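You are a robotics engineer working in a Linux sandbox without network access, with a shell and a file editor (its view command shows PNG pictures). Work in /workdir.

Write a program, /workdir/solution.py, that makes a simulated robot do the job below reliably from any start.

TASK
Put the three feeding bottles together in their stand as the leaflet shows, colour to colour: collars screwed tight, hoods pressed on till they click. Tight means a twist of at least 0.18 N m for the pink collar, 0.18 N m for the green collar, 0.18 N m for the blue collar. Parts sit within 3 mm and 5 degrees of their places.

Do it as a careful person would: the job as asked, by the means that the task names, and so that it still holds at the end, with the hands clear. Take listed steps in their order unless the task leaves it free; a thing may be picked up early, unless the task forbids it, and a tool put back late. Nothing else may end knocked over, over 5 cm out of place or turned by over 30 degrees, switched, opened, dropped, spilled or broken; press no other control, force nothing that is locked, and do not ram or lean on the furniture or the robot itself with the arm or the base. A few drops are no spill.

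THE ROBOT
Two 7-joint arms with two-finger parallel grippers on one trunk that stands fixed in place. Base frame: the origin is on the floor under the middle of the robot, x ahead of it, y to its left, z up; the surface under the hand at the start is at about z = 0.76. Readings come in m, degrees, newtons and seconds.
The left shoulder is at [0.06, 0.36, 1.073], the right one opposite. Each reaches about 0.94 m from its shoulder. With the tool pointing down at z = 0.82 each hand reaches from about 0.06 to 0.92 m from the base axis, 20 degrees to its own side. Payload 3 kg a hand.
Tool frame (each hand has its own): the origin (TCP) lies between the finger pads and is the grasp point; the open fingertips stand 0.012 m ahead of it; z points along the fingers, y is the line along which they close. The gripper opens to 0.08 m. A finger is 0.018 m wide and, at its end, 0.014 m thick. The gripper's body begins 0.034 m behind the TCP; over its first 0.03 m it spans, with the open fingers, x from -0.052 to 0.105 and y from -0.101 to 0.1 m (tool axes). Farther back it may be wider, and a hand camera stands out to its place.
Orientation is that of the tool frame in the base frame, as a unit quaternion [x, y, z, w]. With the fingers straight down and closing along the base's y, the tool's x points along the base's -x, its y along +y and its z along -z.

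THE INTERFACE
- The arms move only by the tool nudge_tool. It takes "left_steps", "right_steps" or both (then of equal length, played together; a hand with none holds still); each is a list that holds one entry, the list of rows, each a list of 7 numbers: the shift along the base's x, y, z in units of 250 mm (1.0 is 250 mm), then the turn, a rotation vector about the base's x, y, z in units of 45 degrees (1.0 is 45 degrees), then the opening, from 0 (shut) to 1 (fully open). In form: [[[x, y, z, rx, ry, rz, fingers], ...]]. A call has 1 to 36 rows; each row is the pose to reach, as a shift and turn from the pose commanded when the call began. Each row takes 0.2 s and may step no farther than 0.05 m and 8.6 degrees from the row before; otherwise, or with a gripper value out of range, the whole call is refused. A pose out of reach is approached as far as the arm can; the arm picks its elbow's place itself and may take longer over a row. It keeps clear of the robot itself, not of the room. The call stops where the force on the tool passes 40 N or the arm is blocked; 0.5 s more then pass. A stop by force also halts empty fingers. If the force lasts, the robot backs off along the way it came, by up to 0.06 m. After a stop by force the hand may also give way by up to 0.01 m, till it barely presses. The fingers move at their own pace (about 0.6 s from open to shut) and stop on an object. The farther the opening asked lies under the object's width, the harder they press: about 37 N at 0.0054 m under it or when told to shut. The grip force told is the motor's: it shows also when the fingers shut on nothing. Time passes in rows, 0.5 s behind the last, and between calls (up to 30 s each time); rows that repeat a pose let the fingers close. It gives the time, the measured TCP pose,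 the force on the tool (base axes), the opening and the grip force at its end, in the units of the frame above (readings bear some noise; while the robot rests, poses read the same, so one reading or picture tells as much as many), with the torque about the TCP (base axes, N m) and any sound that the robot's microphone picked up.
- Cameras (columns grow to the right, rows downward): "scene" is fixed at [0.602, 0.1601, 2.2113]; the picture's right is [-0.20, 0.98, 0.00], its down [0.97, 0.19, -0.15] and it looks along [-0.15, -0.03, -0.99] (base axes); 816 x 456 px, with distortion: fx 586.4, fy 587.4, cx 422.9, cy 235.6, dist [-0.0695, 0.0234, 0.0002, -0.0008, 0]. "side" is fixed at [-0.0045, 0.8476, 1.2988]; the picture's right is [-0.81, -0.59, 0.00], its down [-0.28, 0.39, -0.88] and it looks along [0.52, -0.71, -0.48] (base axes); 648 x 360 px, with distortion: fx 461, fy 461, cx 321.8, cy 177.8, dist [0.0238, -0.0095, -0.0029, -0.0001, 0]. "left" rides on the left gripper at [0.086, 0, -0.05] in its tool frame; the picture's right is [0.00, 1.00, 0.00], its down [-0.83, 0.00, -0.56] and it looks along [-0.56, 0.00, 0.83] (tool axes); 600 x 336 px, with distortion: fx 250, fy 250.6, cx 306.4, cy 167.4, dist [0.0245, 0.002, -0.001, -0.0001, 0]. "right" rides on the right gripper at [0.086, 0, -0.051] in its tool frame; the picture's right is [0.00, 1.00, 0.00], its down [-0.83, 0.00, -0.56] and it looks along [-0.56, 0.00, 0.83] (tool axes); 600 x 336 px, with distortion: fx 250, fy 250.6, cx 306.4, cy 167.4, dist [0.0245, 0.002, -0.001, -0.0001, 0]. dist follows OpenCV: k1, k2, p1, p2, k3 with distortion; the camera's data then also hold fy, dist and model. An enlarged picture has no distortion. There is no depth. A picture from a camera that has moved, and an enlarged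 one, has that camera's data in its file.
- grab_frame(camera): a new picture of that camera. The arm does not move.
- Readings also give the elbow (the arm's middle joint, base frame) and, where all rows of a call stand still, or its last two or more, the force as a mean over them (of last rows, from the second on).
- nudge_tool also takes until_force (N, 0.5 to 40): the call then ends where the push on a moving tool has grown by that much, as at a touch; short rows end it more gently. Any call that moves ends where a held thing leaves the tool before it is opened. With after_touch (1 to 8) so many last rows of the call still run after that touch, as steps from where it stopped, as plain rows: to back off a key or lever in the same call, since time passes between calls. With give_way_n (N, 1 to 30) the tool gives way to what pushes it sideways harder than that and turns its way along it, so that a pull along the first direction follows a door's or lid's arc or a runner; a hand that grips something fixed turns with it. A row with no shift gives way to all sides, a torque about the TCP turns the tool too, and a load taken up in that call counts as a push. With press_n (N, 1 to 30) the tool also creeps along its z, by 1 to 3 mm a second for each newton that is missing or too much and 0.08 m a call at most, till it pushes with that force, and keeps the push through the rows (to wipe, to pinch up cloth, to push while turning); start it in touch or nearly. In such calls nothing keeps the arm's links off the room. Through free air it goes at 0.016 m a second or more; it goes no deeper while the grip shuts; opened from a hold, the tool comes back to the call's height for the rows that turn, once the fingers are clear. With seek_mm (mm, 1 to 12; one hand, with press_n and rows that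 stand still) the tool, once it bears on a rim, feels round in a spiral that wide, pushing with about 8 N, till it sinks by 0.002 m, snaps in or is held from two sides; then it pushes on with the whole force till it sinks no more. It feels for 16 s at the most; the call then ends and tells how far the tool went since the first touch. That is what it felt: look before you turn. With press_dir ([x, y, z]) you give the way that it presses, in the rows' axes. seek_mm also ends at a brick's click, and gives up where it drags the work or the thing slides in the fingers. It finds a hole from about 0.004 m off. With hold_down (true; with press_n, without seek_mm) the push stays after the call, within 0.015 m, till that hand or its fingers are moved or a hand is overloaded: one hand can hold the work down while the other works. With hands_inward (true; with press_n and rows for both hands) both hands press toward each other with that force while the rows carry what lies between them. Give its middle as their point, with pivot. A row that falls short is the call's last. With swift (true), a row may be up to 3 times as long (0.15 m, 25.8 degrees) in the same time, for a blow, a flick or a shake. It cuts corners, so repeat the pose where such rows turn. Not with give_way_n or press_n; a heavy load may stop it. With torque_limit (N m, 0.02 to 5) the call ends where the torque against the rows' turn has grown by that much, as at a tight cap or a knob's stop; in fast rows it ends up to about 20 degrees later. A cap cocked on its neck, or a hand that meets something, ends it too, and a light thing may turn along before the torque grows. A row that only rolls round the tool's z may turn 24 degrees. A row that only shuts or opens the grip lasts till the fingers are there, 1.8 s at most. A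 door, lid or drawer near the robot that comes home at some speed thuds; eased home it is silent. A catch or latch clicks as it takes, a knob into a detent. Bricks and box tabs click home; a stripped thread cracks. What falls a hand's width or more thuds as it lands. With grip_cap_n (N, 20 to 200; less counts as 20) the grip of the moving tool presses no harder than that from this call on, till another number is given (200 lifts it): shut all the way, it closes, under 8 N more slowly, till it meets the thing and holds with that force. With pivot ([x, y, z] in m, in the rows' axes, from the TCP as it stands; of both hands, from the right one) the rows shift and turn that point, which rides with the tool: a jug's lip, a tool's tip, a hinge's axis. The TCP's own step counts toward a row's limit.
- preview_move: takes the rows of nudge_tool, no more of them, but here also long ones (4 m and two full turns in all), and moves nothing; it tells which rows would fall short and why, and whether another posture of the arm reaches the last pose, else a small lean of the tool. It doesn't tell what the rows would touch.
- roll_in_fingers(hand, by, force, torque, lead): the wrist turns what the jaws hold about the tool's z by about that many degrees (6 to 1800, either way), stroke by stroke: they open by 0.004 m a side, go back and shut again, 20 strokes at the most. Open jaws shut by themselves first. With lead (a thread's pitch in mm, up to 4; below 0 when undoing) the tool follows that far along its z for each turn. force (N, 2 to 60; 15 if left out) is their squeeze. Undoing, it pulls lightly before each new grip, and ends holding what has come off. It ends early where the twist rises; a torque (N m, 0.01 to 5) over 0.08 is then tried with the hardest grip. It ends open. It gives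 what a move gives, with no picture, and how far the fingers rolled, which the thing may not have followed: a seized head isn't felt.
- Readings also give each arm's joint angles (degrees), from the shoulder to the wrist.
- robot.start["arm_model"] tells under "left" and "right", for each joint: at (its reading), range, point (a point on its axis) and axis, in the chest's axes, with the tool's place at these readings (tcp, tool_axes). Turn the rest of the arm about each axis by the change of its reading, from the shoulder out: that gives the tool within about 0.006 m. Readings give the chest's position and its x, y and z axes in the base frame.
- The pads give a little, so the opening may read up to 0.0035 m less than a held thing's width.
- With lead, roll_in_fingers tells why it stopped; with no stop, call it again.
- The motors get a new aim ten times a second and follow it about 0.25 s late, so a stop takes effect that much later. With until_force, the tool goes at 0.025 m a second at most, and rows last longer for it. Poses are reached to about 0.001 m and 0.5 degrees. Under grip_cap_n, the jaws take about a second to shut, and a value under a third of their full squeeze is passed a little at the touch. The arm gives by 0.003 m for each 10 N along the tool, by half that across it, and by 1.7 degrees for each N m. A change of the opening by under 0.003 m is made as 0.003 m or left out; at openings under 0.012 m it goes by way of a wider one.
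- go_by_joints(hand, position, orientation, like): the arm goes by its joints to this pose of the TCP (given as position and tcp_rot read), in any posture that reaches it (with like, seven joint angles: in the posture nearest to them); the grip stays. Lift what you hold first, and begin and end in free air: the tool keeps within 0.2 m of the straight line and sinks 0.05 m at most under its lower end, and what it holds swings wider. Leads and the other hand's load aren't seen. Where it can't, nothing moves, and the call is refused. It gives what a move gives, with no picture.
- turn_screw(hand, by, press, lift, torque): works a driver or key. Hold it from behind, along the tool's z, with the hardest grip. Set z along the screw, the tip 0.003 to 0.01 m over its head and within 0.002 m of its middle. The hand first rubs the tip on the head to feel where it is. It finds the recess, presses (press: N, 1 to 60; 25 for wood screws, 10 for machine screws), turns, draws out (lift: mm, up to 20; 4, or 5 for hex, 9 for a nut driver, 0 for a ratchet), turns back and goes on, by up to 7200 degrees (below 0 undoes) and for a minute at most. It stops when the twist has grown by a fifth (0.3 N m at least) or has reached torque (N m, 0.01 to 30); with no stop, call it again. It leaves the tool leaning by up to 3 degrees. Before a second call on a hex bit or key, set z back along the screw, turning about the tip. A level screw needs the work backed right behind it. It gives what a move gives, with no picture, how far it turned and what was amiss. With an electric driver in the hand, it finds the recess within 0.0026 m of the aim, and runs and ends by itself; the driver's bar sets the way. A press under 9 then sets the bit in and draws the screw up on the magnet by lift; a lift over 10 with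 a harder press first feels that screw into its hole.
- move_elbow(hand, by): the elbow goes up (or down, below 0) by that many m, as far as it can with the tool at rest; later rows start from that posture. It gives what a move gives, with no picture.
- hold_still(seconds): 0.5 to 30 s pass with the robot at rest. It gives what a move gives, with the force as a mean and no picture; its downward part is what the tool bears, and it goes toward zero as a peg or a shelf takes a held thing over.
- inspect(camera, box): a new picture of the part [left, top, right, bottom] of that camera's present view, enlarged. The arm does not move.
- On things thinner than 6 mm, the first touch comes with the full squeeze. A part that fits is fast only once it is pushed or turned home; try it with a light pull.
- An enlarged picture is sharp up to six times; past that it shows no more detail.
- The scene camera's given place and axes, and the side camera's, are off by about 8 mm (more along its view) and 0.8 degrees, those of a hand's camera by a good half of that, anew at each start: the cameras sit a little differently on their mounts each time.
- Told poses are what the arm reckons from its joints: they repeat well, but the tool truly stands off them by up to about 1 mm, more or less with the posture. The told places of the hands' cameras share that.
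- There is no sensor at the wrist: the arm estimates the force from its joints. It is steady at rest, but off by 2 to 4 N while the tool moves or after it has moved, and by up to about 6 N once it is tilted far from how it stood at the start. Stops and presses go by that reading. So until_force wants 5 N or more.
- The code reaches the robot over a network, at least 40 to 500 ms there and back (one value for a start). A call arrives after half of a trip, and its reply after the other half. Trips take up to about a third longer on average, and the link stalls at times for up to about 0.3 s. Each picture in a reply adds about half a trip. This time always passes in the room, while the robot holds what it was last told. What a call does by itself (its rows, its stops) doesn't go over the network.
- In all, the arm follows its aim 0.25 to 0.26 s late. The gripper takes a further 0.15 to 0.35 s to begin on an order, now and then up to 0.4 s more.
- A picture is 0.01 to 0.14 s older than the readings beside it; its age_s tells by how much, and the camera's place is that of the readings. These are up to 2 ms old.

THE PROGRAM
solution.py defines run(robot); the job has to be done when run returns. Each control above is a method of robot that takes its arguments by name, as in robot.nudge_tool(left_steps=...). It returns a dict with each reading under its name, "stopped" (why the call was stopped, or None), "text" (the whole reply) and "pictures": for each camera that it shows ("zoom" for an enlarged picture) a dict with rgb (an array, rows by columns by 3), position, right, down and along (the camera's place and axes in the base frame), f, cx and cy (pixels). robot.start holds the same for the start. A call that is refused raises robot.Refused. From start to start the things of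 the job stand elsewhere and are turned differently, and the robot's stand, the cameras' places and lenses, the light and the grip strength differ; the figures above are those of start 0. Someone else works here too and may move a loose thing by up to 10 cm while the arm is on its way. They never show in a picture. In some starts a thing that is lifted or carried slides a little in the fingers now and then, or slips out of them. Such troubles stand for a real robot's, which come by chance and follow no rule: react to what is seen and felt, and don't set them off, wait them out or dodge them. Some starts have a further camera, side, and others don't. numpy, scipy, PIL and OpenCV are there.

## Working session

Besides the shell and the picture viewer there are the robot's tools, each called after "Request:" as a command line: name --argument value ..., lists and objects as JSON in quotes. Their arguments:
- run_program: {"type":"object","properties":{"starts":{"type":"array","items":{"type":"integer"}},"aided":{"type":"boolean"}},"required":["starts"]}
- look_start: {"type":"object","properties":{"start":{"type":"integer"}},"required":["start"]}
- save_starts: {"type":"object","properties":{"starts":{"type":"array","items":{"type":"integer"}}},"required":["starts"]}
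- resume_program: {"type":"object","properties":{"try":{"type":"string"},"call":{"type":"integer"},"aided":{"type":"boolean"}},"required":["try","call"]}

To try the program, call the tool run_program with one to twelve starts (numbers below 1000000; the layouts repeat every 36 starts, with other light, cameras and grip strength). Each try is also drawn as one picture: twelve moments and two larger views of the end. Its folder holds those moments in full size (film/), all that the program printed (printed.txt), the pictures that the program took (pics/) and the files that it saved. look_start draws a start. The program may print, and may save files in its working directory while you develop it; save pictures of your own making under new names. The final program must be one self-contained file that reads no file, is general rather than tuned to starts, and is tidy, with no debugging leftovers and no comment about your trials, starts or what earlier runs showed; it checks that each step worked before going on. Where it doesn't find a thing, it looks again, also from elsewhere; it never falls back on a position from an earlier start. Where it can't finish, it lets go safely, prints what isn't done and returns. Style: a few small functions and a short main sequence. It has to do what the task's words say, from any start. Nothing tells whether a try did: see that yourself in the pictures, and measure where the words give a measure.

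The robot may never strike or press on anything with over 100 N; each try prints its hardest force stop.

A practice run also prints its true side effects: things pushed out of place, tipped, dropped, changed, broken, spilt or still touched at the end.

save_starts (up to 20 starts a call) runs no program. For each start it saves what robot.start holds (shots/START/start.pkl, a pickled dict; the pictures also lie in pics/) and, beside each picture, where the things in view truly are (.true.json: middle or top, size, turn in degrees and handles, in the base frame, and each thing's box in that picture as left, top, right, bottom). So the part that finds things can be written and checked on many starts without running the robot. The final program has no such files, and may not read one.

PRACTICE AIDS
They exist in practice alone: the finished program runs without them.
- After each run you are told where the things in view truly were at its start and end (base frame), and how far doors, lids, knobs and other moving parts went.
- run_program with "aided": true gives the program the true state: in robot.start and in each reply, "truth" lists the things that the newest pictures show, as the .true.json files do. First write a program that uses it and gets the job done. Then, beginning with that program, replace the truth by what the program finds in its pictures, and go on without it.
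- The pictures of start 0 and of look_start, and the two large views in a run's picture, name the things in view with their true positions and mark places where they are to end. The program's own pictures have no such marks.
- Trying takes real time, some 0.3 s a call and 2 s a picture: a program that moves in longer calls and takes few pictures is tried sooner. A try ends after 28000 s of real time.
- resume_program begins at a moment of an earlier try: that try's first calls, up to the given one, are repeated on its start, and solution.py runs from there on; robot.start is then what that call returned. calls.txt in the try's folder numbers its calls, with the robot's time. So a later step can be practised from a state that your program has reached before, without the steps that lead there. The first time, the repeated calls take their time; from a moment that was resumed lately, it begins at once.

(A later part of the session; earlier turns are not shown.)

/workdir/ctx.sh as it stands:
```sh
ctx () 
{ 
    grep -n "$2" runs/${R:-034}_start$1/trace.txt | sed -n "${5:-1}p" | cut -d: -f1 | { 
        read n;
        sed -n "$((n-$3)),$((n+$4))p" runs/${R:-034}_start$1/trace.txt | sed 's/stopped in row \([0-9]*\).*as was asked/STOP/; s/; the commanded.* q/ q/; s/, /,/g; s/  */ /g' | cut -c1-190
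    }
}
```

Request:
run_program --starts '[131,132,134,135,136,137,138,139,140,141,142,143]'

```text
start 131: the program ran to its end; ended at 1436 s after 797 calls; force stops 0; side effects: none; picture: runs/044_start131/film.png
truly, at the start (base frame, m): bottle stand middle [0.431, 0.119, 0.776], turned -91.0 degrees; pink feeding bottle middle [0.376, 0.621, 0.817], turned 161.0 degrees; vent tube middle [0.402, 0.334, 0.771], turned 83.0 degrees; teat middle [0.248, 0.179, 0.782], turned -174.0 degrees; green feeding bottle middle [0.287, 0.363, 0.817], turned -148.0 degrees; vent tube middle [0.302, 0.226, 0.771], turned -175.0 degrees; teat middle [0.347, 0.149, 0.782], turned -88.0 degrees; blue feeding bottle middle [0.264, 0.098, 0.817], turned 132.0 degrees; vent tube middle [0.482, 0.564, 0.771], turned 90.0 degrees; teat middle [0.519, 0.237, 0.782], turned 111.0 degrees; pink collar middle [0.41, -0.097, 0.769], turned 172.0 degrees; pink hood middle [0.308, -0.196, 0.785], turned -108.0 degrees; green collar middle [0.321, -0.006, 0.769], turned 113.0 degrees; green hood middle [0.418, -0.211, 0.785], turned -59.0 degrees; blue collar middle [0.411, -0.301, 0.769], turned -167.0 degrees; blue hood middle [0.57, -0.233, 0.785], turned -102.0 degrees
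truly, at the end (base frame, m): bottle stand middle [0.431, 0.12, 0.776], turned -91.0 degrees; pink feeding bottle middle [0.432, 0.205, 0.827], turned 98.0 degrees; vent tube middle [0.432, 0.204, 0.836], turned -92.0 degrees; teat middle [0.428, 0.034, 0.904], turned 141.0 degrees; green feeding bottle middle [0.431, 0.119, 0.827], turned 167.0 degrees; vent tube middle [0.431, 0.119, 0.836], turned -106.0 degrees; teat middle [0.43, 0.119, 0.904], turned -104.0 degrees; blue feeding bottle middle [0.429, 0.034, 0.827], turned 93.0 degrees; vent tube middle [0.429, 0.034, 0.836], turned -124.0 degrees; teat middle [0.431, 0.205, 0.904], turned 94.0 degrees; pink collar middle [0.432, 0.205, 0.883], turned -92.0 degrees; pink hood middle [0.432, 0.205, 0.91], turned -91.0 degrees; green collar middle [0.431, 0.119, 0.883], turned -155.0 degrees; green hood middle [0.431, 0.119, 0.91], turned -46.0 degrees; blue collar middle [0.429, 0.034, 0.883], turned -29.0 degrees; blue hood middle [0.429, 0.034, 0.91], turned -60.0 degrees
Trouble: it found no way there; nothing moved.
Trouble: it found no way there; nothing moved.
Trouble: it found no way there; nothing moved.
Trouble: it found no way there; nothing moved.
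Trouble: it found no way there; nothing moved.
The blue collar is tight at 0.64 N m.
The green collar is tight at 0.57 N m.
The pink collar is tight at 0.56 N m.
real 2565 sim 1435.5

start 132: the program ran to its end; ended at 1435 s after 738 calls; force stops 1, the hardest at 40 N; side effects: none; picture: runs/044_start132/film.png
truly, at the start (base frame, m): bottle stand middle [0.434, 0.136, 0.776], turned -91.0 degrees; pink feeding bottle middle [0.495, 0.362, 0.817], turned 110.0 degrees; vent tube middle [0.578, 0.592, 0.771], turned -127.0 degrees; teat middle [0.273, -0.016, 0.782], turned 95.0 degrees; green feeding bottle middle [0.682, 0.429, 0.817], turned -154.0 degrees; vent tube middle [0.316, 0.278, 0.771], turned -95.0 degrees; teat middle [0.322, 0.207, 0.782], turned -70.0 degrees; blue feeding bottle middle [0.35, 0.373, 0.817], turned -113.0 degrees; vent tube middle [0.334, 0.547, 0.775], turned 54.0 degrees; teat middle [0.522, 0.266, 0.782], turned 20.0 degrees; pink collar middle [0.509, -0.18, 0.769], turned 79.0 degrees; pink hood middle [0.527, 0.027, 0.785], turned -93.0 degrees; green collar middle [0.269, 0.09, 0.769], turned -26.0 degrees; green hood middle [0.311, -0.21, 0.785], turned -46.0 degrees; blue collar middle [0.374, -0.085, 0.769], turned -53.0 degrees; blue hood middle [0.534, -0.31, 0.785], turned -131.0 degrees
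truly, at the end (base frame, m): bottle stand middle [0.435, 0.136, 0.776], turned -91.0 degrees; pink feeding bottle middle [0.435, 0.221, 0.827], turned 135.0 degrees; vent tube middle [0.433, 0.05, 0.836], turned 166.0 degrees; teat middle [0.434, 0.135, 0.904], turned 101.0 degrees; green feeding bottle middle [0.434, 0.135, 0.827], turned 114.0 degrees; vent tube middle [0.433, 0.135, 0.836], turned 90.0 degrees; teat middle [0.433, 0.05, 0.904], turned 136.0 degrees; blue feeding bottle middle [0.433, 0.05, 0.827], turned -87.0 degrees; vent tube middle [0.435, 0.221, 0.836], turned -13.0 degrees; teat middle [0.435, 0.221, 0.904], turned 56.0 degrees; pink collar middle [0.435, 0.221, 0.883], turned -97.0 degrees; pink hood middle [0.435, 0.221, 0.91], turned -126.0 degrees; green collar middle [0.434, 0.135, 0.883], turned 115.0 degrees; green hood middle [0.434, 0.135, 0.91], turned -17.0 degrees; blue collar middle [0.433, 0.05, 0.883], turned -106.0 degrees; blue hood middle [0.433, 0.05, 0.91], turned -87.0 degrees
Trouble: the blue bottle slipped out of the fingers.
The blue collar is tight at 0.62 N m.
The green collar is tight at 0.46 N m.
The pink collar is tight at 0.65 N m.
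real 2566 sim 1434.3

start 134: the program ran to its end; ended at 1160 s after 636 calls; force stops 2, the hardest at 40 N; side effects: none; picture: runs/044_start134/film.png
truly, at the start (base frame, m): bottle stand middle [0.637, 0.171, 0.776], turned -99.0 degrees; pink feeding bottle middle [0.57, 0.601, 0.817], turned 46.0 degrees; vent tube middle [0.784, 0.418, 0.771], turned -75.0 degrees; teat middle [0.483, 0.03, 0.782], turned 18.0 degrees; green feeding bottle middle [0.47, 0.593, 0.817], turned -11.0 degrees; vent tube middle [0.441, 0.253, 0.771], turned 106.0 degrees; teat middle [0.409, 0.153, 0.782], turned -179.0 degrees; blue feeding bottle middle [0.486, 0.142, 0.817], turned 92.0 degrees; vent tube middle [0.448, 0.349, 0.771], turned -156.0 degrees; teat middle [0.774, -0.146, 0.782], turned -116.0 degrees; pink collar middle [0.571, -0.032, 0.769], turned 17.0 degrees; pink hood middle [0.663, -0.057, 0.785], turned -1.0 degrees; green collar middle [0.6, -0.261, 0.769], turned -94.0 degrees; green hood middle [0.76, -0.257, 0.785], turned 160.0 degrees; blue collar middle [0.445, -0.121, 0.769], turned 60.0 degrees; blue hood middle [0.608, -0.145, 0.785], turned -113.0 degrees
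truly, at the end (base frame, m): bottle stand middle [0.637, 0.171, 0.776], turned -99.0 degrees; pink feeding bottle middle [0.65, 0.255, 0.827], turned 4.0 degrees; vent tube middle [0.65, 0.255, 0.836], turned -168.0 degrees; teat middle [0.624, 0.085, 0.904], turned 24.0 degrees; green feeding bottle middle [0.637, 0.171, 0.827], turned -21.0 degrees; vent tube middle [0.637, 0.171, 0.836], turned 69.0 degrees; teat middle [0.637, 0.171, 0.904], turned -124.0 degrees; blue feeding bottle middle [0.624, 0.086, 0.827], turned 83.0 degrees; vent tube middle [0.624, 0.086, 0.836], turned -63.0 degrees; teat middle [0.65, 0.255, 0.904], turned -131.0 degrees; pink collar middle [0.65, 0.255, 0.883], turned 118.0 degrees; pink hood middle [0.65, 0.255, 0.91], turned 72.0 degrees; green collar middle [0.637, 0.171, 0.883], turned 67.0 degrees; green hood middle [0.637, 0.171, 0.91], turned -154.0 degrees; blue collar middle [0.624, 0.086, 0.883], turned 160.0 degrees; blue hood middle [0.624, 0.086, 0.91], turned -99.0 degrees
The blue collar is tight at 0.79 N m.
The green collar is tight at 0.78 N m.
The pink collar is tight at 0.77 N m.
real 2185 sim 1160.2

start 135: the program ran to its end; ended at 1048 s after 640 calls; force stops 0; side effects: none; picture: runs/044_start135/film.png
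truly, at the start (base frame, m): bottle stand middle [0.613, 0.174, 0.776], turned -91.0 degrees; pink feeding bottle middle [0.445, 0.16, 0.817], turned 15.0 degrees; vent tube middle [0.459, 0.39, 0.771], turned 35.0 degrees; teat middle [0.452, -0.087, 0.782], turned -84.0 degrees; green feeding bottle middle [0.611, 0.398, 0.817], turned -119.0 degrees; vent tube middle [0.503, 0.24, 0.771], turned 165.0 degrees; teat middle [0.68, -0.187, 0.782], turned 89.0 degrees; blue feeding bottle middle [0.626, 0.597, 0.817], turned 166.0 degrees; vent tube middle [0.797, 0.503, 0.771], turned -87.0 degrees; teat middle [0.443, 0.026, 0.782], turned -66.0 degrees; pink collar middle [0.513, -0.335, 0.769], turned 163.0 degrees; pink hood middle [0.808, -0.294, 0.785], turned 16.0 degrees; green collar middle [0.426, -0.237, 0.769], turned 3.0 degrees; green hood middle [0.561, -0.168, 0.785], turned -7.0 degrees; blue collar middle [0.612, -0.036, 0.769], turned 45.0 degrees; blue hood middle [0.615, -0.29, 0.785], turned 107.0 degrees
truly, at the end (base frame, m): bottle stand middle [0.613, 0.174, 0.776], turned -91.0 degrees; pink feeding bottle middle [0.615, 0.259, 0.827], turned 27.0 degrees; vent tube middle [0.612, 0.088, 0.836], turned -46.0 degrees; teat middle [0.614, 0.173, 0.904], turned -72.0 degrees; green feeding bottle middle [0.614, 0.173, 0.827], turned -149.0 degrees; vent tube middle [0.614, 0.174, 0.836], turned -37.0 degrees; teat middle [0.615, 0.259, 0.904], turned 94.0 degrees; blue feeding bottle middle [0.613, 0.088, 0.827], turned 121.0 degrees; vent tube middle [0.614, 0.26, 0.836], turned -61.0 degrees; teat middle [0.612, 0.088, 0.904], turned -44.0 degrees; pink collar middle [0.615, 0.259, 0.883], turned 96.0 degrees; pink hood middle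 [0.615, 0.259, 0.91], turned 60.0 degrees; green collar middle [0.614, 0.173, 0.883], turned 119.0 degrees; green hood middle [0.614, 0.173, 0.91], turned 18.0 degrees; blue collar middle [0.613, 0.088, 0.883], turned 143.0 degrees; blue hood middle [0.613, 0.088, 0.91], turned 136.0 degrees
The blue collar is tight at 0.39 N m.
The green collar is tight at 0.43 N m.
The pink collar is tight at 0.41 N m.
Trouble: the pink hood does not sit right over the pink ring.
real 1985 sim 1047.7

start 136: the program ran to its end; ended at 1259 s after 681 calls; force stops 2, the hardest at 40 N; side effects: none; picture: runs/044_start136/film.png
truly, at the start (base frame, m): bottle stand middle [0.577, 0.119, 0.776], turned 88.0 degrees; pink feeding bottle middle [0.522, 0.368, 0.817], turned 92.0 degrees; vent tube middle [0.652, 0.417, 0.771], turned 89.0 degrees; teat middle [0.732, -0.195, 0.782], turned 93.0 degrees; green feeding bottle middle [0.635, 0.345, 0.817], turned -102.0 degrees; vent tube middle [0.469, 0.527, 0.771], turned -66.0 degrees; teat middle [0.427, 0.121, 0.782], turned -53.0 degrees; blue feeding bottle middle [0.433, 0.29, 0.817], turned -56.0 degrees; vent tube middle [0.643, 0.592, 0.771], turned -116.0 degrees; teat middle [0.566, -0.125, 0.782], turned -42.0 degrees; pink collar middle [0.453, 0.039, 0.769], turned -85.0 degrees; pink hood middle [0.463, -0.124, 0.785], turned -55.0 degrees; green collar middle [0.535, -0.272, 0.769], turned 47.0 degrees; green hood middle [0.649, -0.063, 0.785], turned -103.0 degrees; blue collar middle [0.683, -0.334, 0.769], turned 12.0 degrees; blue hood middle [0.809, -0.131, 0.785], turned 26.0 degrees
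truly, at the end (base frame, m): bottle stand middle [0.577, 0.119, 0.776], turned 88.0 degrees; pink feeding bottle middle [0.573, 0.034, 0.827], turned 57.0 degrees; vent tube middle [0.576, 0.119, 0.836], turned -74.0 degrees; teat middle [0.573, 0.033, 0.904], turned 116.0 degrees; green feeding bottle middle [0.576, 0.119, 0.827], turned -151.0 degrees; vent tube middle [0.574, 0.033, 0.836], turned -64.0 degrees; teat middle [0.578, 0.204, 0.904], turned -38.0 degrees; blue feeding bottle middle [0.578, 0.203, 0.827], turned -60.0 degrees; vent tube middle [0.578, 0.204, 0.836], turned -35.0 degrees; teat middle [0.576, 0.119, 0.904], turned -32.0 degrees; pink collar middle [0.573, 0.034, 0.883], turned -4.0 degrees; pink hood middle [0.573, 0.034, 0.91], turned -54.0 degrees; green collar middle [0.576, 0.119, 0.883], turned 176.0 degrees; green hood middle [0.576, 0.119, 0.91], turned -119.0 degrees; blue collar middle [0.578, 0.203, 0.883], turned 148.0 degrees; blue hood middle [0.578, 0.203, 0.91], turned 68.0 degrees
Trouble: the tube does not stay put in the fingers.
The blue collar is tight at 0.44 N m.
The green collar is tight at 0.80 N m.
The pink collar is tight at 0.36 N m.
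real 2247 sim 1258.4

start 137: the program ran to its end; ended at 1187 s after 657 calls; force stops 1, the hardest at 40 N; side effects: none; picture: runs/044_start137/film.png
truly, at the start (base frame, m): bottle stand middle [0.528, 0.112, 0.776], turned -89.0 degrees; pink feeding bottle middle [0.4, 0.143, 0.817], turned 15.0 degrees; vent tube middle [0.771, 0.414, 0.771], turned 105.0 degrees; teat middle [0.583, -0.391, 0.782], turned 43.0 degrees; green feeding bottle middle [0.612, 0.296, 0.817], turned -119.0 degrees; vent tube middle [0.617, 0.231, 0.771], turned 36.0 degrees; teat middle [0.544, -0.259, 0.782], turned -139.0 degrees; blue feeding bottle middle [0.39, 0.249, 0.817], turned 6.0 degrees; vent tube middle [0.498, 0.334, 0.771], turned 63.0 degrees; teat middle [0.61, -0.082, 0.782], turned -162.0 degrees; pink collar middle [0.389, -0.109, 0.769], turned -84.0 degrees; pink hood middle [0.628, -0.252, 0.785], turned -61.0 degrees; green collar middle [0.585, -0.159, 0.769], turned -180.0 degrees; green hood middle [0.399, -0.22, 0.785], turned 118.0 degrees; blue collar middle [0.405, 0.048, 0.769], turned 142.0 degrees; blue hood middle [0.495, -0.155, 0.785], turned 134.0 degrees
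truly, at the end (base frame, m): bottle stand middle [0.528, 0.112, 0.776], turned -89.0 degrees; pink feeding bottle middle [0.528, 0.197, 0.827], turned -2.0 degrees; vent tube middle [0.528, 0.197, 0.836], turned -20.0 degrees; teat middle [0.528, 0.111, 0.904], turned 90.0 degrees; green feeding bottle middle [0.527, 0.111, 0.827], turned -141.0 degrees; vent tube middle [0.528, 0.111, 0.836], turned -92.0 degrees; teat middle [0.529, 0.026, 0.904], turned -126.0 degrees; blue feeding bottle middle [0.529, 0.026, 0.827], turned -39.0 degrees; vent tube middle [0.53, 0.027, 0.836], turned -174.0 degrees; teat middle [0.528, 0.198, 0.904], turned -143.0 degrees; pink collar middle [0.528, 0.197, 0.883], turned 21.0 degrees; pink hood middle [0.528, 0.197, 0.91], turned -32.0 degrees; green collar middle [0.527, 0.111, 0.883], turned -59.0 degrees; green hood middle [0.527, 0.111, 0.91], turned 147.0 degrees; blue collar middle [0.529, 0.026, 0.883], turned -131.0 degrees; blue hood middle [0.529, 0.026, 0.91], turned 159.0 degrees
The blue collar is tight at 0.55 N m.
The green collar is tight at 0.43 N m.
The pink collar is tight at 0.37 N m.
real 2250 sim 1186.8

start 138: the program ran to its end; ended at 1248 s after 702 calls; force stops 0; side effects: none; picture: runs/044_start138/film.png
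truly, at the start (base frame, m): bottle stand middle [0.435, 0.1, 0.776], turned -90.0 degrees; pink feeding bottle middle [0.324, 0.322, 0.817], turned -91.0 degrees; vent tube middle [0.605, 0.365, 0.771], turned -58.0 degrees; teat middle [0.527, 0.139, 0.782], turned -107.0 degrees; green feeding bottle middle [0.289, 0.205, 0.817], turned 163.0 degrees; vent tube middle [0.599, 0.483, 0.771], turned 66.0 degrees; teat middle [0.465, -0.29, 0.782], turned -167.0 degrees; blue feeding bottle middle [0.484, 0.313, 0.817], turned 151.0 degrees; vent tube middle [0.415, 0.549, 0.771], turned -69.0 degrees; teat middle [0.288, 0.006, 0.782], turned -165.0 degrees; pink collar middle [0.46, -0.164, 0.769], turned 69.0 degrees; pink hood middle [0.29, -0.369, 0.785], turned -23.0 degrees; green collar middle [0.294, 0.11, 0.769], turned -13.0 degrees; green hood middle [0.303, -0.202, 0.785], turned 96.0 degrees; blue collar middle [0.3, -0.072, 0.769], turned 136.0 degrees; blue hood middle [0.575, -0.268, 0.785], turned 37.0 degrees
truly, at the end (base frame, m): bottle stand middle [0.435, 0.1, 0.776], turned -90.0 degrees; pink feeding bottle middle [0.435, 0.186, 0.827], turned -96.0 degrees; vent tube middle [0.434, 0.185, 0.836], turned -116.0 degrees; teat middle [0.435, 0.101, 0.904], turned -144.0 degrees; green feeding bottle middle [0.435, 0.1, 0.827], turned 128.0 degrees; vent tube middle [0.434, 0.015, 0.836], turned -148.0 degrees; teat middle [0.435, 0.185, 0.904], turned -115.0 degrees; blue feeding bottle middle [0.435, 0.014, 0.827], turned 98.0 degrees; vent tube middle [0.435, 0.101, 0.836], turned -116.0 degrees; teat middle [0.435, 0.015, 0.904], turned -164.0 degrees; pink collar middle [0.435, 0.186, 0.883], turned -167.0 degrees; pink hood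 middle [0.435, 0.186, 0.91], turned 48.0 degrees; green collar middle [0.435, 0.1, 0.883], turned 61.0 degrees; green hood middle [0.435, 0.1, 0.91], turned 108.0 degrees; blue collar middle [0.435, 0.014, 0.883], turned -142.0 degrees; blue hood middle [0.435, 0.014, 0.91], turned 66.0 degrees
Trouble: the tube has swung in the fingers.
The blue collar is tight at 0.38 N m.
The green collar is tight at 0.73 N m.
The pink collar is tight at 0.52 N m.
real 2377 sim 1247.2

start 139: the program ran to its end; ended at 1288 s after 664 calls; force stops 0; side effects: none; picture: runs/044_start139/film.png
truly, at the start (base frame, m): bottle stand middle [0.543, 0.088, 0.776], turned -89.0 degrees; pink feeding bottle middle [0.524, 0.561, 0.817], turned 103.0 degrees; vent tube middle [0.399, 0.335, 0.774], turned -110.0 degrees; teat middle [0.56, -0.267, 0.782], turned 75.0 degrees; green feeding bottle middle [0.575, 0.281, 0.817], turned 164.0 degrees; vent tube middle [0.483, 0.288, 0.771], turned -128.0 degrees; teat middle [0.675, -0.157, 0.782], turned -40.0 degrees; blue feeding bottle middle [0.4, 0.126, 0.817], turned 52.0 degrees; vent tube middle [0.725, 0.358, 0.771], turned 92.0 degrees; teat middle [0.425, 0.008, 0.782], turned -154.0 degrees; pink collar middle [0.552, -0.378, 0.769], turned -131.0 degrees; pink hood middle [0.428, -0.359, 0.785], turned -32.0 degrees; green collar middle [0.463, -0.11, 0.769], turned 158.0 degrees; green hood middle [0.549, -0.17, 0.785], turned 158.0 degrees; blue collar middle [0.452, -0.242, 0.769], turned -80.0 degrees; blue hood middle [0.639, -0.28, 0.785], turned 74.0 degrees
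truly, at the end (base frame, m): bottle stand middle [0.543, 0.089, 0.776], turned -89.0 degrees; pink feeding bottle middle [0.542, 0.173, 0.827], turned 59.0 degrees; vent tube middle [0.542, 0.089, 0.836], turned -137.0 degrees; teat middle [0.545, 0.003, 0.904], turned 89.0 degrees; green feeding bottle middle [0.542, 0.088, 0.827], turned 138.0 degrees; vent tube middle [0.544, 0.003, 0.836], turned -66.0 degrees; teat middle [0.542, 0.173, 0.904], turned -30.0 degrees; blue feeding bottle middle [0.544, 0.003, 0.827], turned 20.0 degrees; vent tube middle [0.542, 0.173, 0.836], turned -134.0 degrees; teat middle [0.542, 0.088, 0.904], turned -165.0 degrees; pink collar middle [0.542, 0.173, 0.883], turned 9.0 degrees; pink hood middle [0.542, 0.173, 0.91], turned 14.0 degrees; green collar middle [0.542, 0.088, 0.883], turned -108.0 degrees; green hood middle [0.542, 0.088, 0.91], turned -176.0 degrees; blue collar middle [0.544, 0.003, 0.883], turned 30.0 degrees; blue hood middle [0.544, 0.003, 0.91], turned 102.0 degrees
The blue collar is tight at 0.48 N m.
The green collar is tight at 0.43 N m.
The pink collar is tight at 0.43 N m.
real 2397 sim 1287.3

start 140: the program ran to its end; ended at 1240 s after 665 calls; force stops 1, the hardest at 40 N; side effects: none; picture: runs/044_start140/film.png
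truly, at the start (base frame, m): bottle stand middle [0.482, 0.151, 0.776], turned -88.0 degrees; pink feeding bottle middle [0.368, 0.328, 0.817], turned -131.0 degrees; vent tube middle [0.322, 0.189, 0.771], turned -109.0 degrees; teat middle [0.281, 0.269, 0.782], turned 175.0 degrees; green feeding bottle middle [0.492, 0.337, 0.817], turned -108.0 degrees; vent tube middle [0.41, 0.558, 0.775], turned -151.0 degrees; teat middle [0.365, 0.03, 0.782], turned -86.0 degrees; blue feeding bottle middle [0.268, 0.354, 0.817], turned 8.0 degrees; vent tube middle [0.447, 0.599, 0.775], turned -13.0 degrees; teat middle [0.559, -0.297, 0.782], turned -72.0 degrees; pink collar middle [0.29, 0.093, 0.769], turned -68.0 degrees; pink hood middle [0.391, -0.089, 0.785], turned -112.0 degrees; green collar middle [0.304, -0.193, 0.769], turned -136.0 degrees; green hood middle [0.605, -0.181, 0.785], turned -176.0 degrees; blue collar middle [0.422, -0.213, 0.769], turned 43.0 degrees; blue hood middle [0.348, -0.313, 0.785], turned 147.0 degrees
truly, at the end (base frame, m): bottle stand middle [0.482, 0.151, 0.776], turned -88.0 degrees; pink feeding bottle middle [0.48, 0.235, 0.827], turned -150.0 degrees; vent tube middle [0.48, 0.235, 0.836], turned -63.0 degrees; teat middle [0.48, 0.235, 0.904], turned 159.0 degrees; green feeding bottle middle [0.483, 0.15, 0.827], turned -138.0 degrees; vent tube middle [0.485, 0.065, 0.836], turned 21.0 degrees; teat middle [0.486, 0.065, 0.904], turned -82.0 degrees; blue feeding bottle middle [0.486, 0.065, 0.827], turned 47.0 degrees; vent tube middle [0.483, 0.149, 0.836], turned -50.0 degrees; teat middle [0.483, 0.149, 0.904], turned -33.0 degrees; pink collar middle [0.48, 0.235, 0.883], turned 9.0 degrees; pink hood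 middle [0.48, 0.235, 0.91], turned -98.0 degrees; green collar middle [0.483, 0.15, 0.883], turned -42.0 degrees; green hood middle [0.483, 0.15, 0.91], turned -160.0 degrees; blue collar middle [0.486, 0.065, 0.883], turned 135.0 degrees; blue hood middle [0.486, 0.065, 0.91], turned -166.0 degrees
The blue collar is tight at 0.45 N m.
The green collar is tight at 0.43 N m.
The pink collar is tight at 0.55 N m.
real 2334 sim 1239.8

start 141: the program ran to its end; ended at 1495 s after 805 calls; force stops 0; side effects: none; picture: runs/044_start141/film.png
truly, at the start (base frame, m): bottle stand middle [0.523, 0.036, 0.776], turned -93.0 degrees; pink feeding bottle middle [0.583, 0.507, 0.817], turned 119.0 degrees; vent tube middle [0.618, 0.131, 0.771], turned -6.0 degrees; teat middle [0.397, 0.049, 0.782], turned 18.0 degrees; green feeding bottle middle [0.603, 0.28, 0.817], turned 139.0 degrees; vent tube middle [0.403, 0.226, 0.771], turned -96.0 degrees; teat middle [0.384, 0.149, 0.782], turned -146.0 degrees; blue feeding bottle middle [0.498, 0.254, 0.817], turned 125.0 degrees; vent tube middle [0.445, 0.519, 0.771], turned -56.0 degrees; teat middle [0.452, -0.169, 0.782], turned 100.0 degrees; pink collar middle [0.761, -0.296, 0.769], turned 153.0 degrees; pink hood middle [0.399, -0.069, 0.785], turned -106.0 degrees; green collar middle [0.428, -0.243, 0.769], turned -87.0 degrees; green hood middle [0.571, -0.312, 0.785], turned -6.0 degrees; blue collar middle [0.567, -0.217, 0.769], turned 63.0 degrees; blue hood middle [0.436, -0.419, 0.785], turned 36.0 degrees
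truly, at the end (base frame, m): bottle stand middle [0.523, 0.036, 0.776], turned -93.0 degrees; pink feeding bottle middle [0.527, 0.12, 0.827], turned 74.0 degrees; vent tube middle [0.888, 0.402, 0.738], turned -117.0 degrees; teat middle [0.524, 0.036, 0.904], turned -1.0 degrees; green feeding bottle middle [0.523, 0.035, 0.827], turned 106.0 degrees; vent tube middle [0.519, -0.05, 0.836], turned -63.0 degrees; teat middle [0.519, -0.05, 0.904], turned -178.0 degrees; blue feeding bottle middle [0.519, -0.05, 0.827], turned 107.0 degrees; vent tube middle [0.524, 0.036, 0.836], turned -81.0 degrees; teat middle [0.452, -0.169, 0.782], turned 100.0 degrees; pink collar middle [0.761, -0.296, 0.769], turned 153.0 degrees; pink hood middle [0.484, 0.257, 0.785], turned 1.0 degrees; green collar middle [0.523, 0.035, 0.883], turned 26.0 degrees; green hood middle [0.523, 0.035, 0.91], turned 40.0 degrees; blue collar middle [0.519, -0.05, 0.883], turned -180.0 degrees; blue hood middle [0.519, -0.05, 0.91], turned 91.0 degrees
Trouble: the tube slipped out of the fingers.
Trouble: something on the table has moved.
Trouble: something on the table has moved.
Trouble: no hand can get at the tube.
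Trouble: no hand can get at the tube.
Trouble: no hand can get at the tube.
Trouble: no hand can get at the tube.
Trouble: no hand can get at the tube.
Trouble: no hand can get at the tube.
Trouble: something on the table has moved.
Trouble: something on the table has moved.
Trouble: the pink hood is not seen where it was.
The blue collar is tight at 0.36 N m.
Trouble: something on the table has moved.
The green collar is tight at 0.64 N m.
Trouble: something on the table has moved.
Not done: the pink bottle lacks its vent tube and all that comes after.
real 2404 sim 1495.1

start 142: the program ran to its end; ended at 1317 s after 660 calls; force stops 0; side effects: none; picture: runs/044_start142/film.png
truly, at the start (base frame, m): bottle stand middle [0.485, 0.15, 0.776], turned -90.0 degrees; pink feeding bottle middle [0.62, 0.508, 0.817], turned 179.0 degrees; vent tube middle [0.506, 0.319, 0.771], turned 94.0 degrees; teat middle [0.743, -0.174, 0.782], turned 134.0 degrees; green feeding bottle middle [0.544, 0.397, 0.817], turned 172.0 degrees; vent tube middle [0.453, 0.414, 0.771], turned -65.0 degrees; teat middle [0.57, 0.044, 0.782], turned -178.0 degrees; blue feeding bottle middle [0.333, 0.37, 0.817], turned 24.0 degrees; vent tube middle [0.513, 0.662, 0.771], turned 11.0 degrees; teat middle [0.332, 0.164, 0.782], turned -26.0 degrees; pink collar middle [0.443, -0.23, 0.769], turned 65.0 degrees; pink hood middle [0.652, -0.143, 0.785], turned 121.0 degrees; green collar middle [0.495, -0.057, 0.769], turned -134.0 degrees; green hood middle [0.323, -0.221, 0.785], turned 30.0 degrees; blue collar middle [0.302, -0.003, 0.769], turned 63.0 degrees; blue hood middle [0.531, -0.191, 0.785], turned 111.0 degrees
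truly, at the end (base frame, m): bottle stand middle [0.485, 0.15, 0.776], turned -90.0 degrees; pink feeding bottle middle [0.486, 0.234, 0.827], turned 152.0 degrees; vent tube middle [0.485, 0.065, 0.836], turned -145.0 degrees; teat middle [0.485, 0.149, 0.904], turned 153.0 degrees; green feeding bottle middle [0.485, 0.149, 0.827], turned 137.0 degrees; vent tube middle [0.485, 0.149, 0.836], turned -102.0 degrees; teat middle [0.486, 0.234, 0.904], turned -165.0 degrees; blue feeding bottle middle [0.485, 0.064, 0.827], turned -17.0 degrees; vent tube middle [0.485, 0.234, 0.836], turned -47.0 degrees; teat middle [0.486, 0.065, 0.904], turned -45.0 degrees; pink collar middle [0.486, 0.234, 0.883], turned -169.0 degrees; pink hood middle [0.486, 0.234, 0.91], turned 146.0 degrees; green collar middle [0.485, 0.149, 0.883], turned -40.0 degrees; green hood middle [0.485, 0.149, 0.91], turned 45.0 degrees; blue collar middle [0.485, 0.064, 0.883], turned 147.0 degrees; blue hood middle [0.485, 0.064, 0.91], turned 141.0 degrees
Trouble: no hand can get at the teat.
The blue collar is tight at 0.55 N m.
The green collar is tight at 0.65 N m.
The pink collar is tight at 0.36 N m.
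real 2422 sim 1316.1

start 143: the program ran to its end; ended at 1104 s after 634 calls; force stops 0; side effects: none; picture: runs/044_start143/film.png
truly, at the start (base frame, m): bottle stand middle [0.429, 0.077, 0.776], turned -102.0 degrees; pink feeding bottle middle [0.694, 0.328, 0.817], turned 121.0 degrees; vent tube middle [0.625, 0.423, 0.771], turned -147.0 degrees; teat middle [0.32, -0.187, 0.782], turned 84.0 degrees; green feeding bottle middle [0.499, 0.276, 0.817], turned 140.0 degrees; vent tube middle [0.377, 0.387, 0.775], turned -10.0 degrees; teat middle [0.29, -0.03, 0.782], turned 122.0 degrees; blue feeding bottle middle [0.371, 0.272, 0.817], turned 107.0 degrees; vent tube middle [0.448, 0.412, 0.775], turned -142.0 degrees; teat middle [0.539, -0.104, 0.782], turned -74.0 degrees; pink collar middle [0.532, -0.207, 0.769], turned 148.0 degrees; pink hood middle [0.537, -0.324, 0.785], turned 161.0 degrees; green collar middle [0.465, -0.447, 0.769], turned 13.0 degrees; green hood middle [0.396, -0.157, 0.785], turned 99.0 degrees; blue collar middle [0.412, -0.263, 0.769], turned -166.0 degrees; blue hood middle [0.664, -0.296, 0.785], turned -83.0 degrees
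truly, at the end (base frame, m): bottle stand middle [0.43, 0.077, 0.776], turned -102.0 degrees; pink feeding bottle middle [0.447, 0.159, 0.827], turned 42.0 degrees; vent tube middle [0.413, -0.007, 0.836], turned -170.0 degrees; teat middle [0.447, 0.159, 0.904], turned 62.0 degrees; green feeding bottle middle [0.43, 0.076, 0.827], turned 138.0 degrees; vent tube middle [0.43, 0.075, 0.836], turned -93.0 degrees; teat middle [0.429, 0.075, 0.904], turned 104.0 degrees; blue feeding bottle middle [0.413, -0.007, 0.827], turned 78.0 degrees; vent tube middle [0.446, 0.159, 0.836], turned -48.0 degrees; teat middle [0.413, -0.007, 0.904], turned -72.0 degrees; pink collar middle [0.447, 0.159, 0.883], turned -99.0 degrees; pink hood middle [0.447, 0.159, 0.91], turned -154.0 degrees; green collar middle [0.43, 0.076, 0.883], turned 155.0 degrees; green hood middle [0.43, 0.076, 0.91], turned 112.0 degrees; blue collar middle [0.413, -0.007, 0.883], turned -35.0 degrees; blue hood middle [0.413, -0.007, 0.91], turned -34.0 degrees
Trouble: the tube slipped out of the fingers.
The blue collar is tight at 0.59 N m.
The green collar is tight at 0.47 N m.
The pink collar is tight at 1.01 N m.
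real 2053 sim 1104.1
```

```bash
cd /workdir && diff -r src src_bak_044 && . ./ctx.sh; echo "--- 141"; R=044 ctx 141 "slipped" 12 3 | cut -c1-170; echo "--- 131"; grep -n "REFUSED\|!!" runs/044_start131/trace.txt | sed 's/, /,/g; s/  */ /g' | cut -c1-200 | head -30; echo '--- 135'; R=044 ctx 135 "does not sit right" 12 2 | cut -c1-170; echo '--- 142'; R=044 ctx 142 "no hand can" 6 3 | cut -c1-170
```

```text
--- 141
 35 67.0 fit check_load tube moved [-7.2,0.3,-11.4] turned 11.9 match 0.77 [-0.0524,0.0003,0.0147]
 35 67.0 fit check_load tube moved [-14.1,0.3,-2.0] turned 4.1 match 0.54 [-0.0528,0.0003,0.0349]
 35 67.0 fit check_load tube moved [-2.2,-0.2,6.9] turned 13.6 match 0.55 [-0.0318,-0.0002,0.0524]
 35 67.0 fit check_load tube moved [1.7,0.2,6.2] turned 14.8 match 0.53 [-0.0168,0.0002,0.0577]
 35 67.0 == lay_down left
 36 72.6 l carry [0.6247,0.1343,0.8199] F [-0.1,-0.7,0.2] Tz 0.1 w 0.036 q [22,30,2,125,25,8,84]
 37 73.8 l rise [0.6244,0.1334,0.8609] F [1.2,-0.3,0.2] Tz -0.13 w 0.036 q [25,24,-2,126,23,13,87]
 38 75.8 l carry [0.6413,0.1536,0.8606] F [-1.4,-1.5,0.4] Tz 0.13 w 0.036 q [22,25,-1,124,24,14,84]
 39 77.1 l carry [0.6496,0.1839,0.8614] F [1.0,0.5,0.1] Tz -0.05 w 0.036 q [18,25,0,124,25,15,80]
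 40 78.7 l rise [0.6486,0.1838,0.9362] F [0.5,-0.7,-0.6] Tz -0.02 w 0.036 q [22,16,-5,125,19,23,86]
 41 81.9 l carry [0.7104,0.4288,0.9356] F [0.3,-0.1,-0.8] Tz 0.0 w 0.036 q [0,23,-8,113,28,35,56]
 42 85.1 l go [0.7086,0.4238,0.8782] F [0.8,0.6,-0.2] Tz 0.04 w 0.0217 stopped (left hand): the held thing left the tool q [-5,36,0,94,-4,60,-43]
 42 85.1 !! the tube slipped out of the fingers
 42 85.1 == recover
 43 86.5 l jaws [0.709,0.4245,0.8785] F [2.0,0.7,0.1] Tz 0.03 w 0.0395 q [-5,36,0,94,-4,60,-43]
 44 87.8 l back_off [0.716,0.4226,0.9175] F [1.6,-0.6,-1.1] Tz -0.12 w 0.0395 q [-4,34,0,91,-4,65,-43]
--- 131
693: 476 845.2 REFUSED it found no way there; nothing moved [0.38575089835721754,0.03326143266804157,0.9674430574540418] [153.0,76.0,-80.0,145.0,65.0,20.0,29.0]
695: 476 845.2 REFUSED it found no way there; nothing moved [0.35207486745462013,0.07049076702646247,0.9270047621901276] [149.0,61.0,-80.0,138.0,49.0,32.0,33.0]
698: 477 846.6 REFUSED it found no way there; nothing moved [0.35207486745462013,0.07049076702646247,0.9270047621901276] [149.0,61.0,-80.0,138.0,49.0,32.0,33.0]
728: 495 887.5 REFUSED it found no way there; nothing moved [0.38595966870477516,0.03417999403948031,0.9674430574540419] [153.0,76.0,-80.0,145.0,65.0,20.0,29.0]
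730: 495 887.5 REFUSED it found no way there; nothing moved [0.3900095460264858,0.06212488748078393,1.0918100877046124] [154.0,74.0,-98.0,139.0,52.0,32.0,27.0]
732: 495 887.5 REFUSED it found no way there; nothing moved [0.3890053188959107,0.05586735540959928,1.1606361683896402] [155.0,73.0,-107.0,136.0,45.0,38.0,26.0]
735: 496 888.9 REFUSED it found no way there; nothing moved [0.3890053188959107,0.05586735540959928,1.1606361683896402] [155.0,73.0,-107.0,136.0,45.0,38.0,26.0]
770: 520 937.3 REFUSED it found no way there; nothing moved [0.38575726114377984,0.03442759452214888,0.9674430574540418] [153.0,76.0,-80.0,145.0,65.0,20.0,29.0]
772: 520 937.3 REFUSED it found no way there; nothing moved [0.3715767168760902,0.06755552866071145,0.9003791801735748] [145.0,67.0,-76.0,136.0,56.0,30.0,32.0]
810: 547 991.5 REFUSED it found no way there; nothing moved [0.3858466228779455,0.034211740254016916,0.9674430574540418] [153.0,76.0,-80.0,145.0,65.0,20.0,29.0]
812: 547 991.5 REFUSED it found no way there; nothing moved [0.3710668117048382,0.06754258323093207,0.9009254272921086] [145.0,67.0,-76.0,136.0,56.0,30.0,32.0]
852: 574 1044.9 REFUSED it found no way there; nothing moved [0.3859240394626071,0.034349137964966636,0.9674430574540418] [153.0,76.0,-80.0,145.0,65.0,20.0,29.0]
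854: 574 1044.9 REFUSED it found no way there; nothing moved [0.37171967096504,0.06853848690847122,0.8996974143455074] [145.0,67.0,-76.0,136.0,56.0,30.0,32.0]
--- 135
 620 1020.5 r line_up [0.6117,0.2577,0.9628] F [-0.1,-0.9,0.8] Tz -0.04 w 0.0528 q [48,53,1,58,-2,54,4]
 620 1020.5 == lower right
 621 1023.4 r touch [0.6116,0.2578,0.9128] F [-1.4,-1.2,4.8] Tz -0.15 w 0.0528 q [48,56,1,60,-2,49,4]
 621 1023.4 == snap right pink ring
 622 1026.2 r press {'press_n': 24,'torque_limit': 2} [0.6141,0.2594,0.9122] F [-5.1,-4.2,24.5] Tz -0.2 0.02 w 0.0528 heard: snap q [47,56,2,60,-2,48,4]
 623 1027.1 r jaws [0.6131,0.2581,0.9121] F [-2.6,-0.2,5.0] Tz -0.02 w 0.0528 q [47,56,2,60,-2,49,4]
 624 1029.3 r jaws [0.613,0.2582,0.9121] F [-1.1,-0.6,-0.4] Tz -0.08 w 0.0698 q [47,56,2,60,-2,49,4]
 625 1030.9 r rise [0.6131,0.2565,0.9877] F [0.2,-1.9,-4.9] Tz -0.16 w 0.0698 q [47,51,2,57,-2,57,4]
 625 1030.9 == verify right pink
 626 1032.5 r go [0.5574,0.2028,1.0147] F [0.8,1.9,-0.7] Tz -0.07 w 0.0698 q [47,41,2,66,-2,73,4]
 627 1032.5 look 97 right verify
 627 1032.5 fit verify pink hood moved [-5.7,-3.9,0.0] turned 0.0 match 0.53 [0.6078,0.2554,0.9098]
 627 1032.5 !! the pink hood does not sit right over the pink ring
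 627 1032.5 == recover
 628 1035.7 r park [0.3802,-0.31,1.1698] F [1.9,-0.8,-0.1] Tz -0.09 w 0.0698 q [8,-36,0,136,2,90,8]
--- 142
 243 494.6 r rise [0.4844,0.1485,0.98] F [1.4,0.3,0.6] Tz 0.11 w 0.046 q [49,25,1,98,0,57,5]
 243 494.6 == verify right green
 244 496.1 r go [0.4832,0.1494,1.0057] F [-0.9,1.6,-0.8] Tz 0.06 w 0.046 q [49,23,1,97,0,60,5]
 245 496.1 look 58 right verify
 245 496.1 fit verify teat moved [1.2,0.3,0.0] turned 0.0 match 0.98 [0.4845,0.1502,0.9041]
 245 496.1 == add teat pink
 245 496.1 !! no hand can get at the teat
 245 496.1 == recover
 246 504.4 r park [0.3799,-0.3099,1.1699] F [0.3,2.1,1.3] Tz -0.05 w 0.046 q [8,-36,0,137,1,89,8]
 247 507.5 l go [0.52,0.2002,1.1696] F [-0.2,-2.3,0.4] Tz -0.05 w 0.025 q [18,-7,0,111,3,86,18]
```

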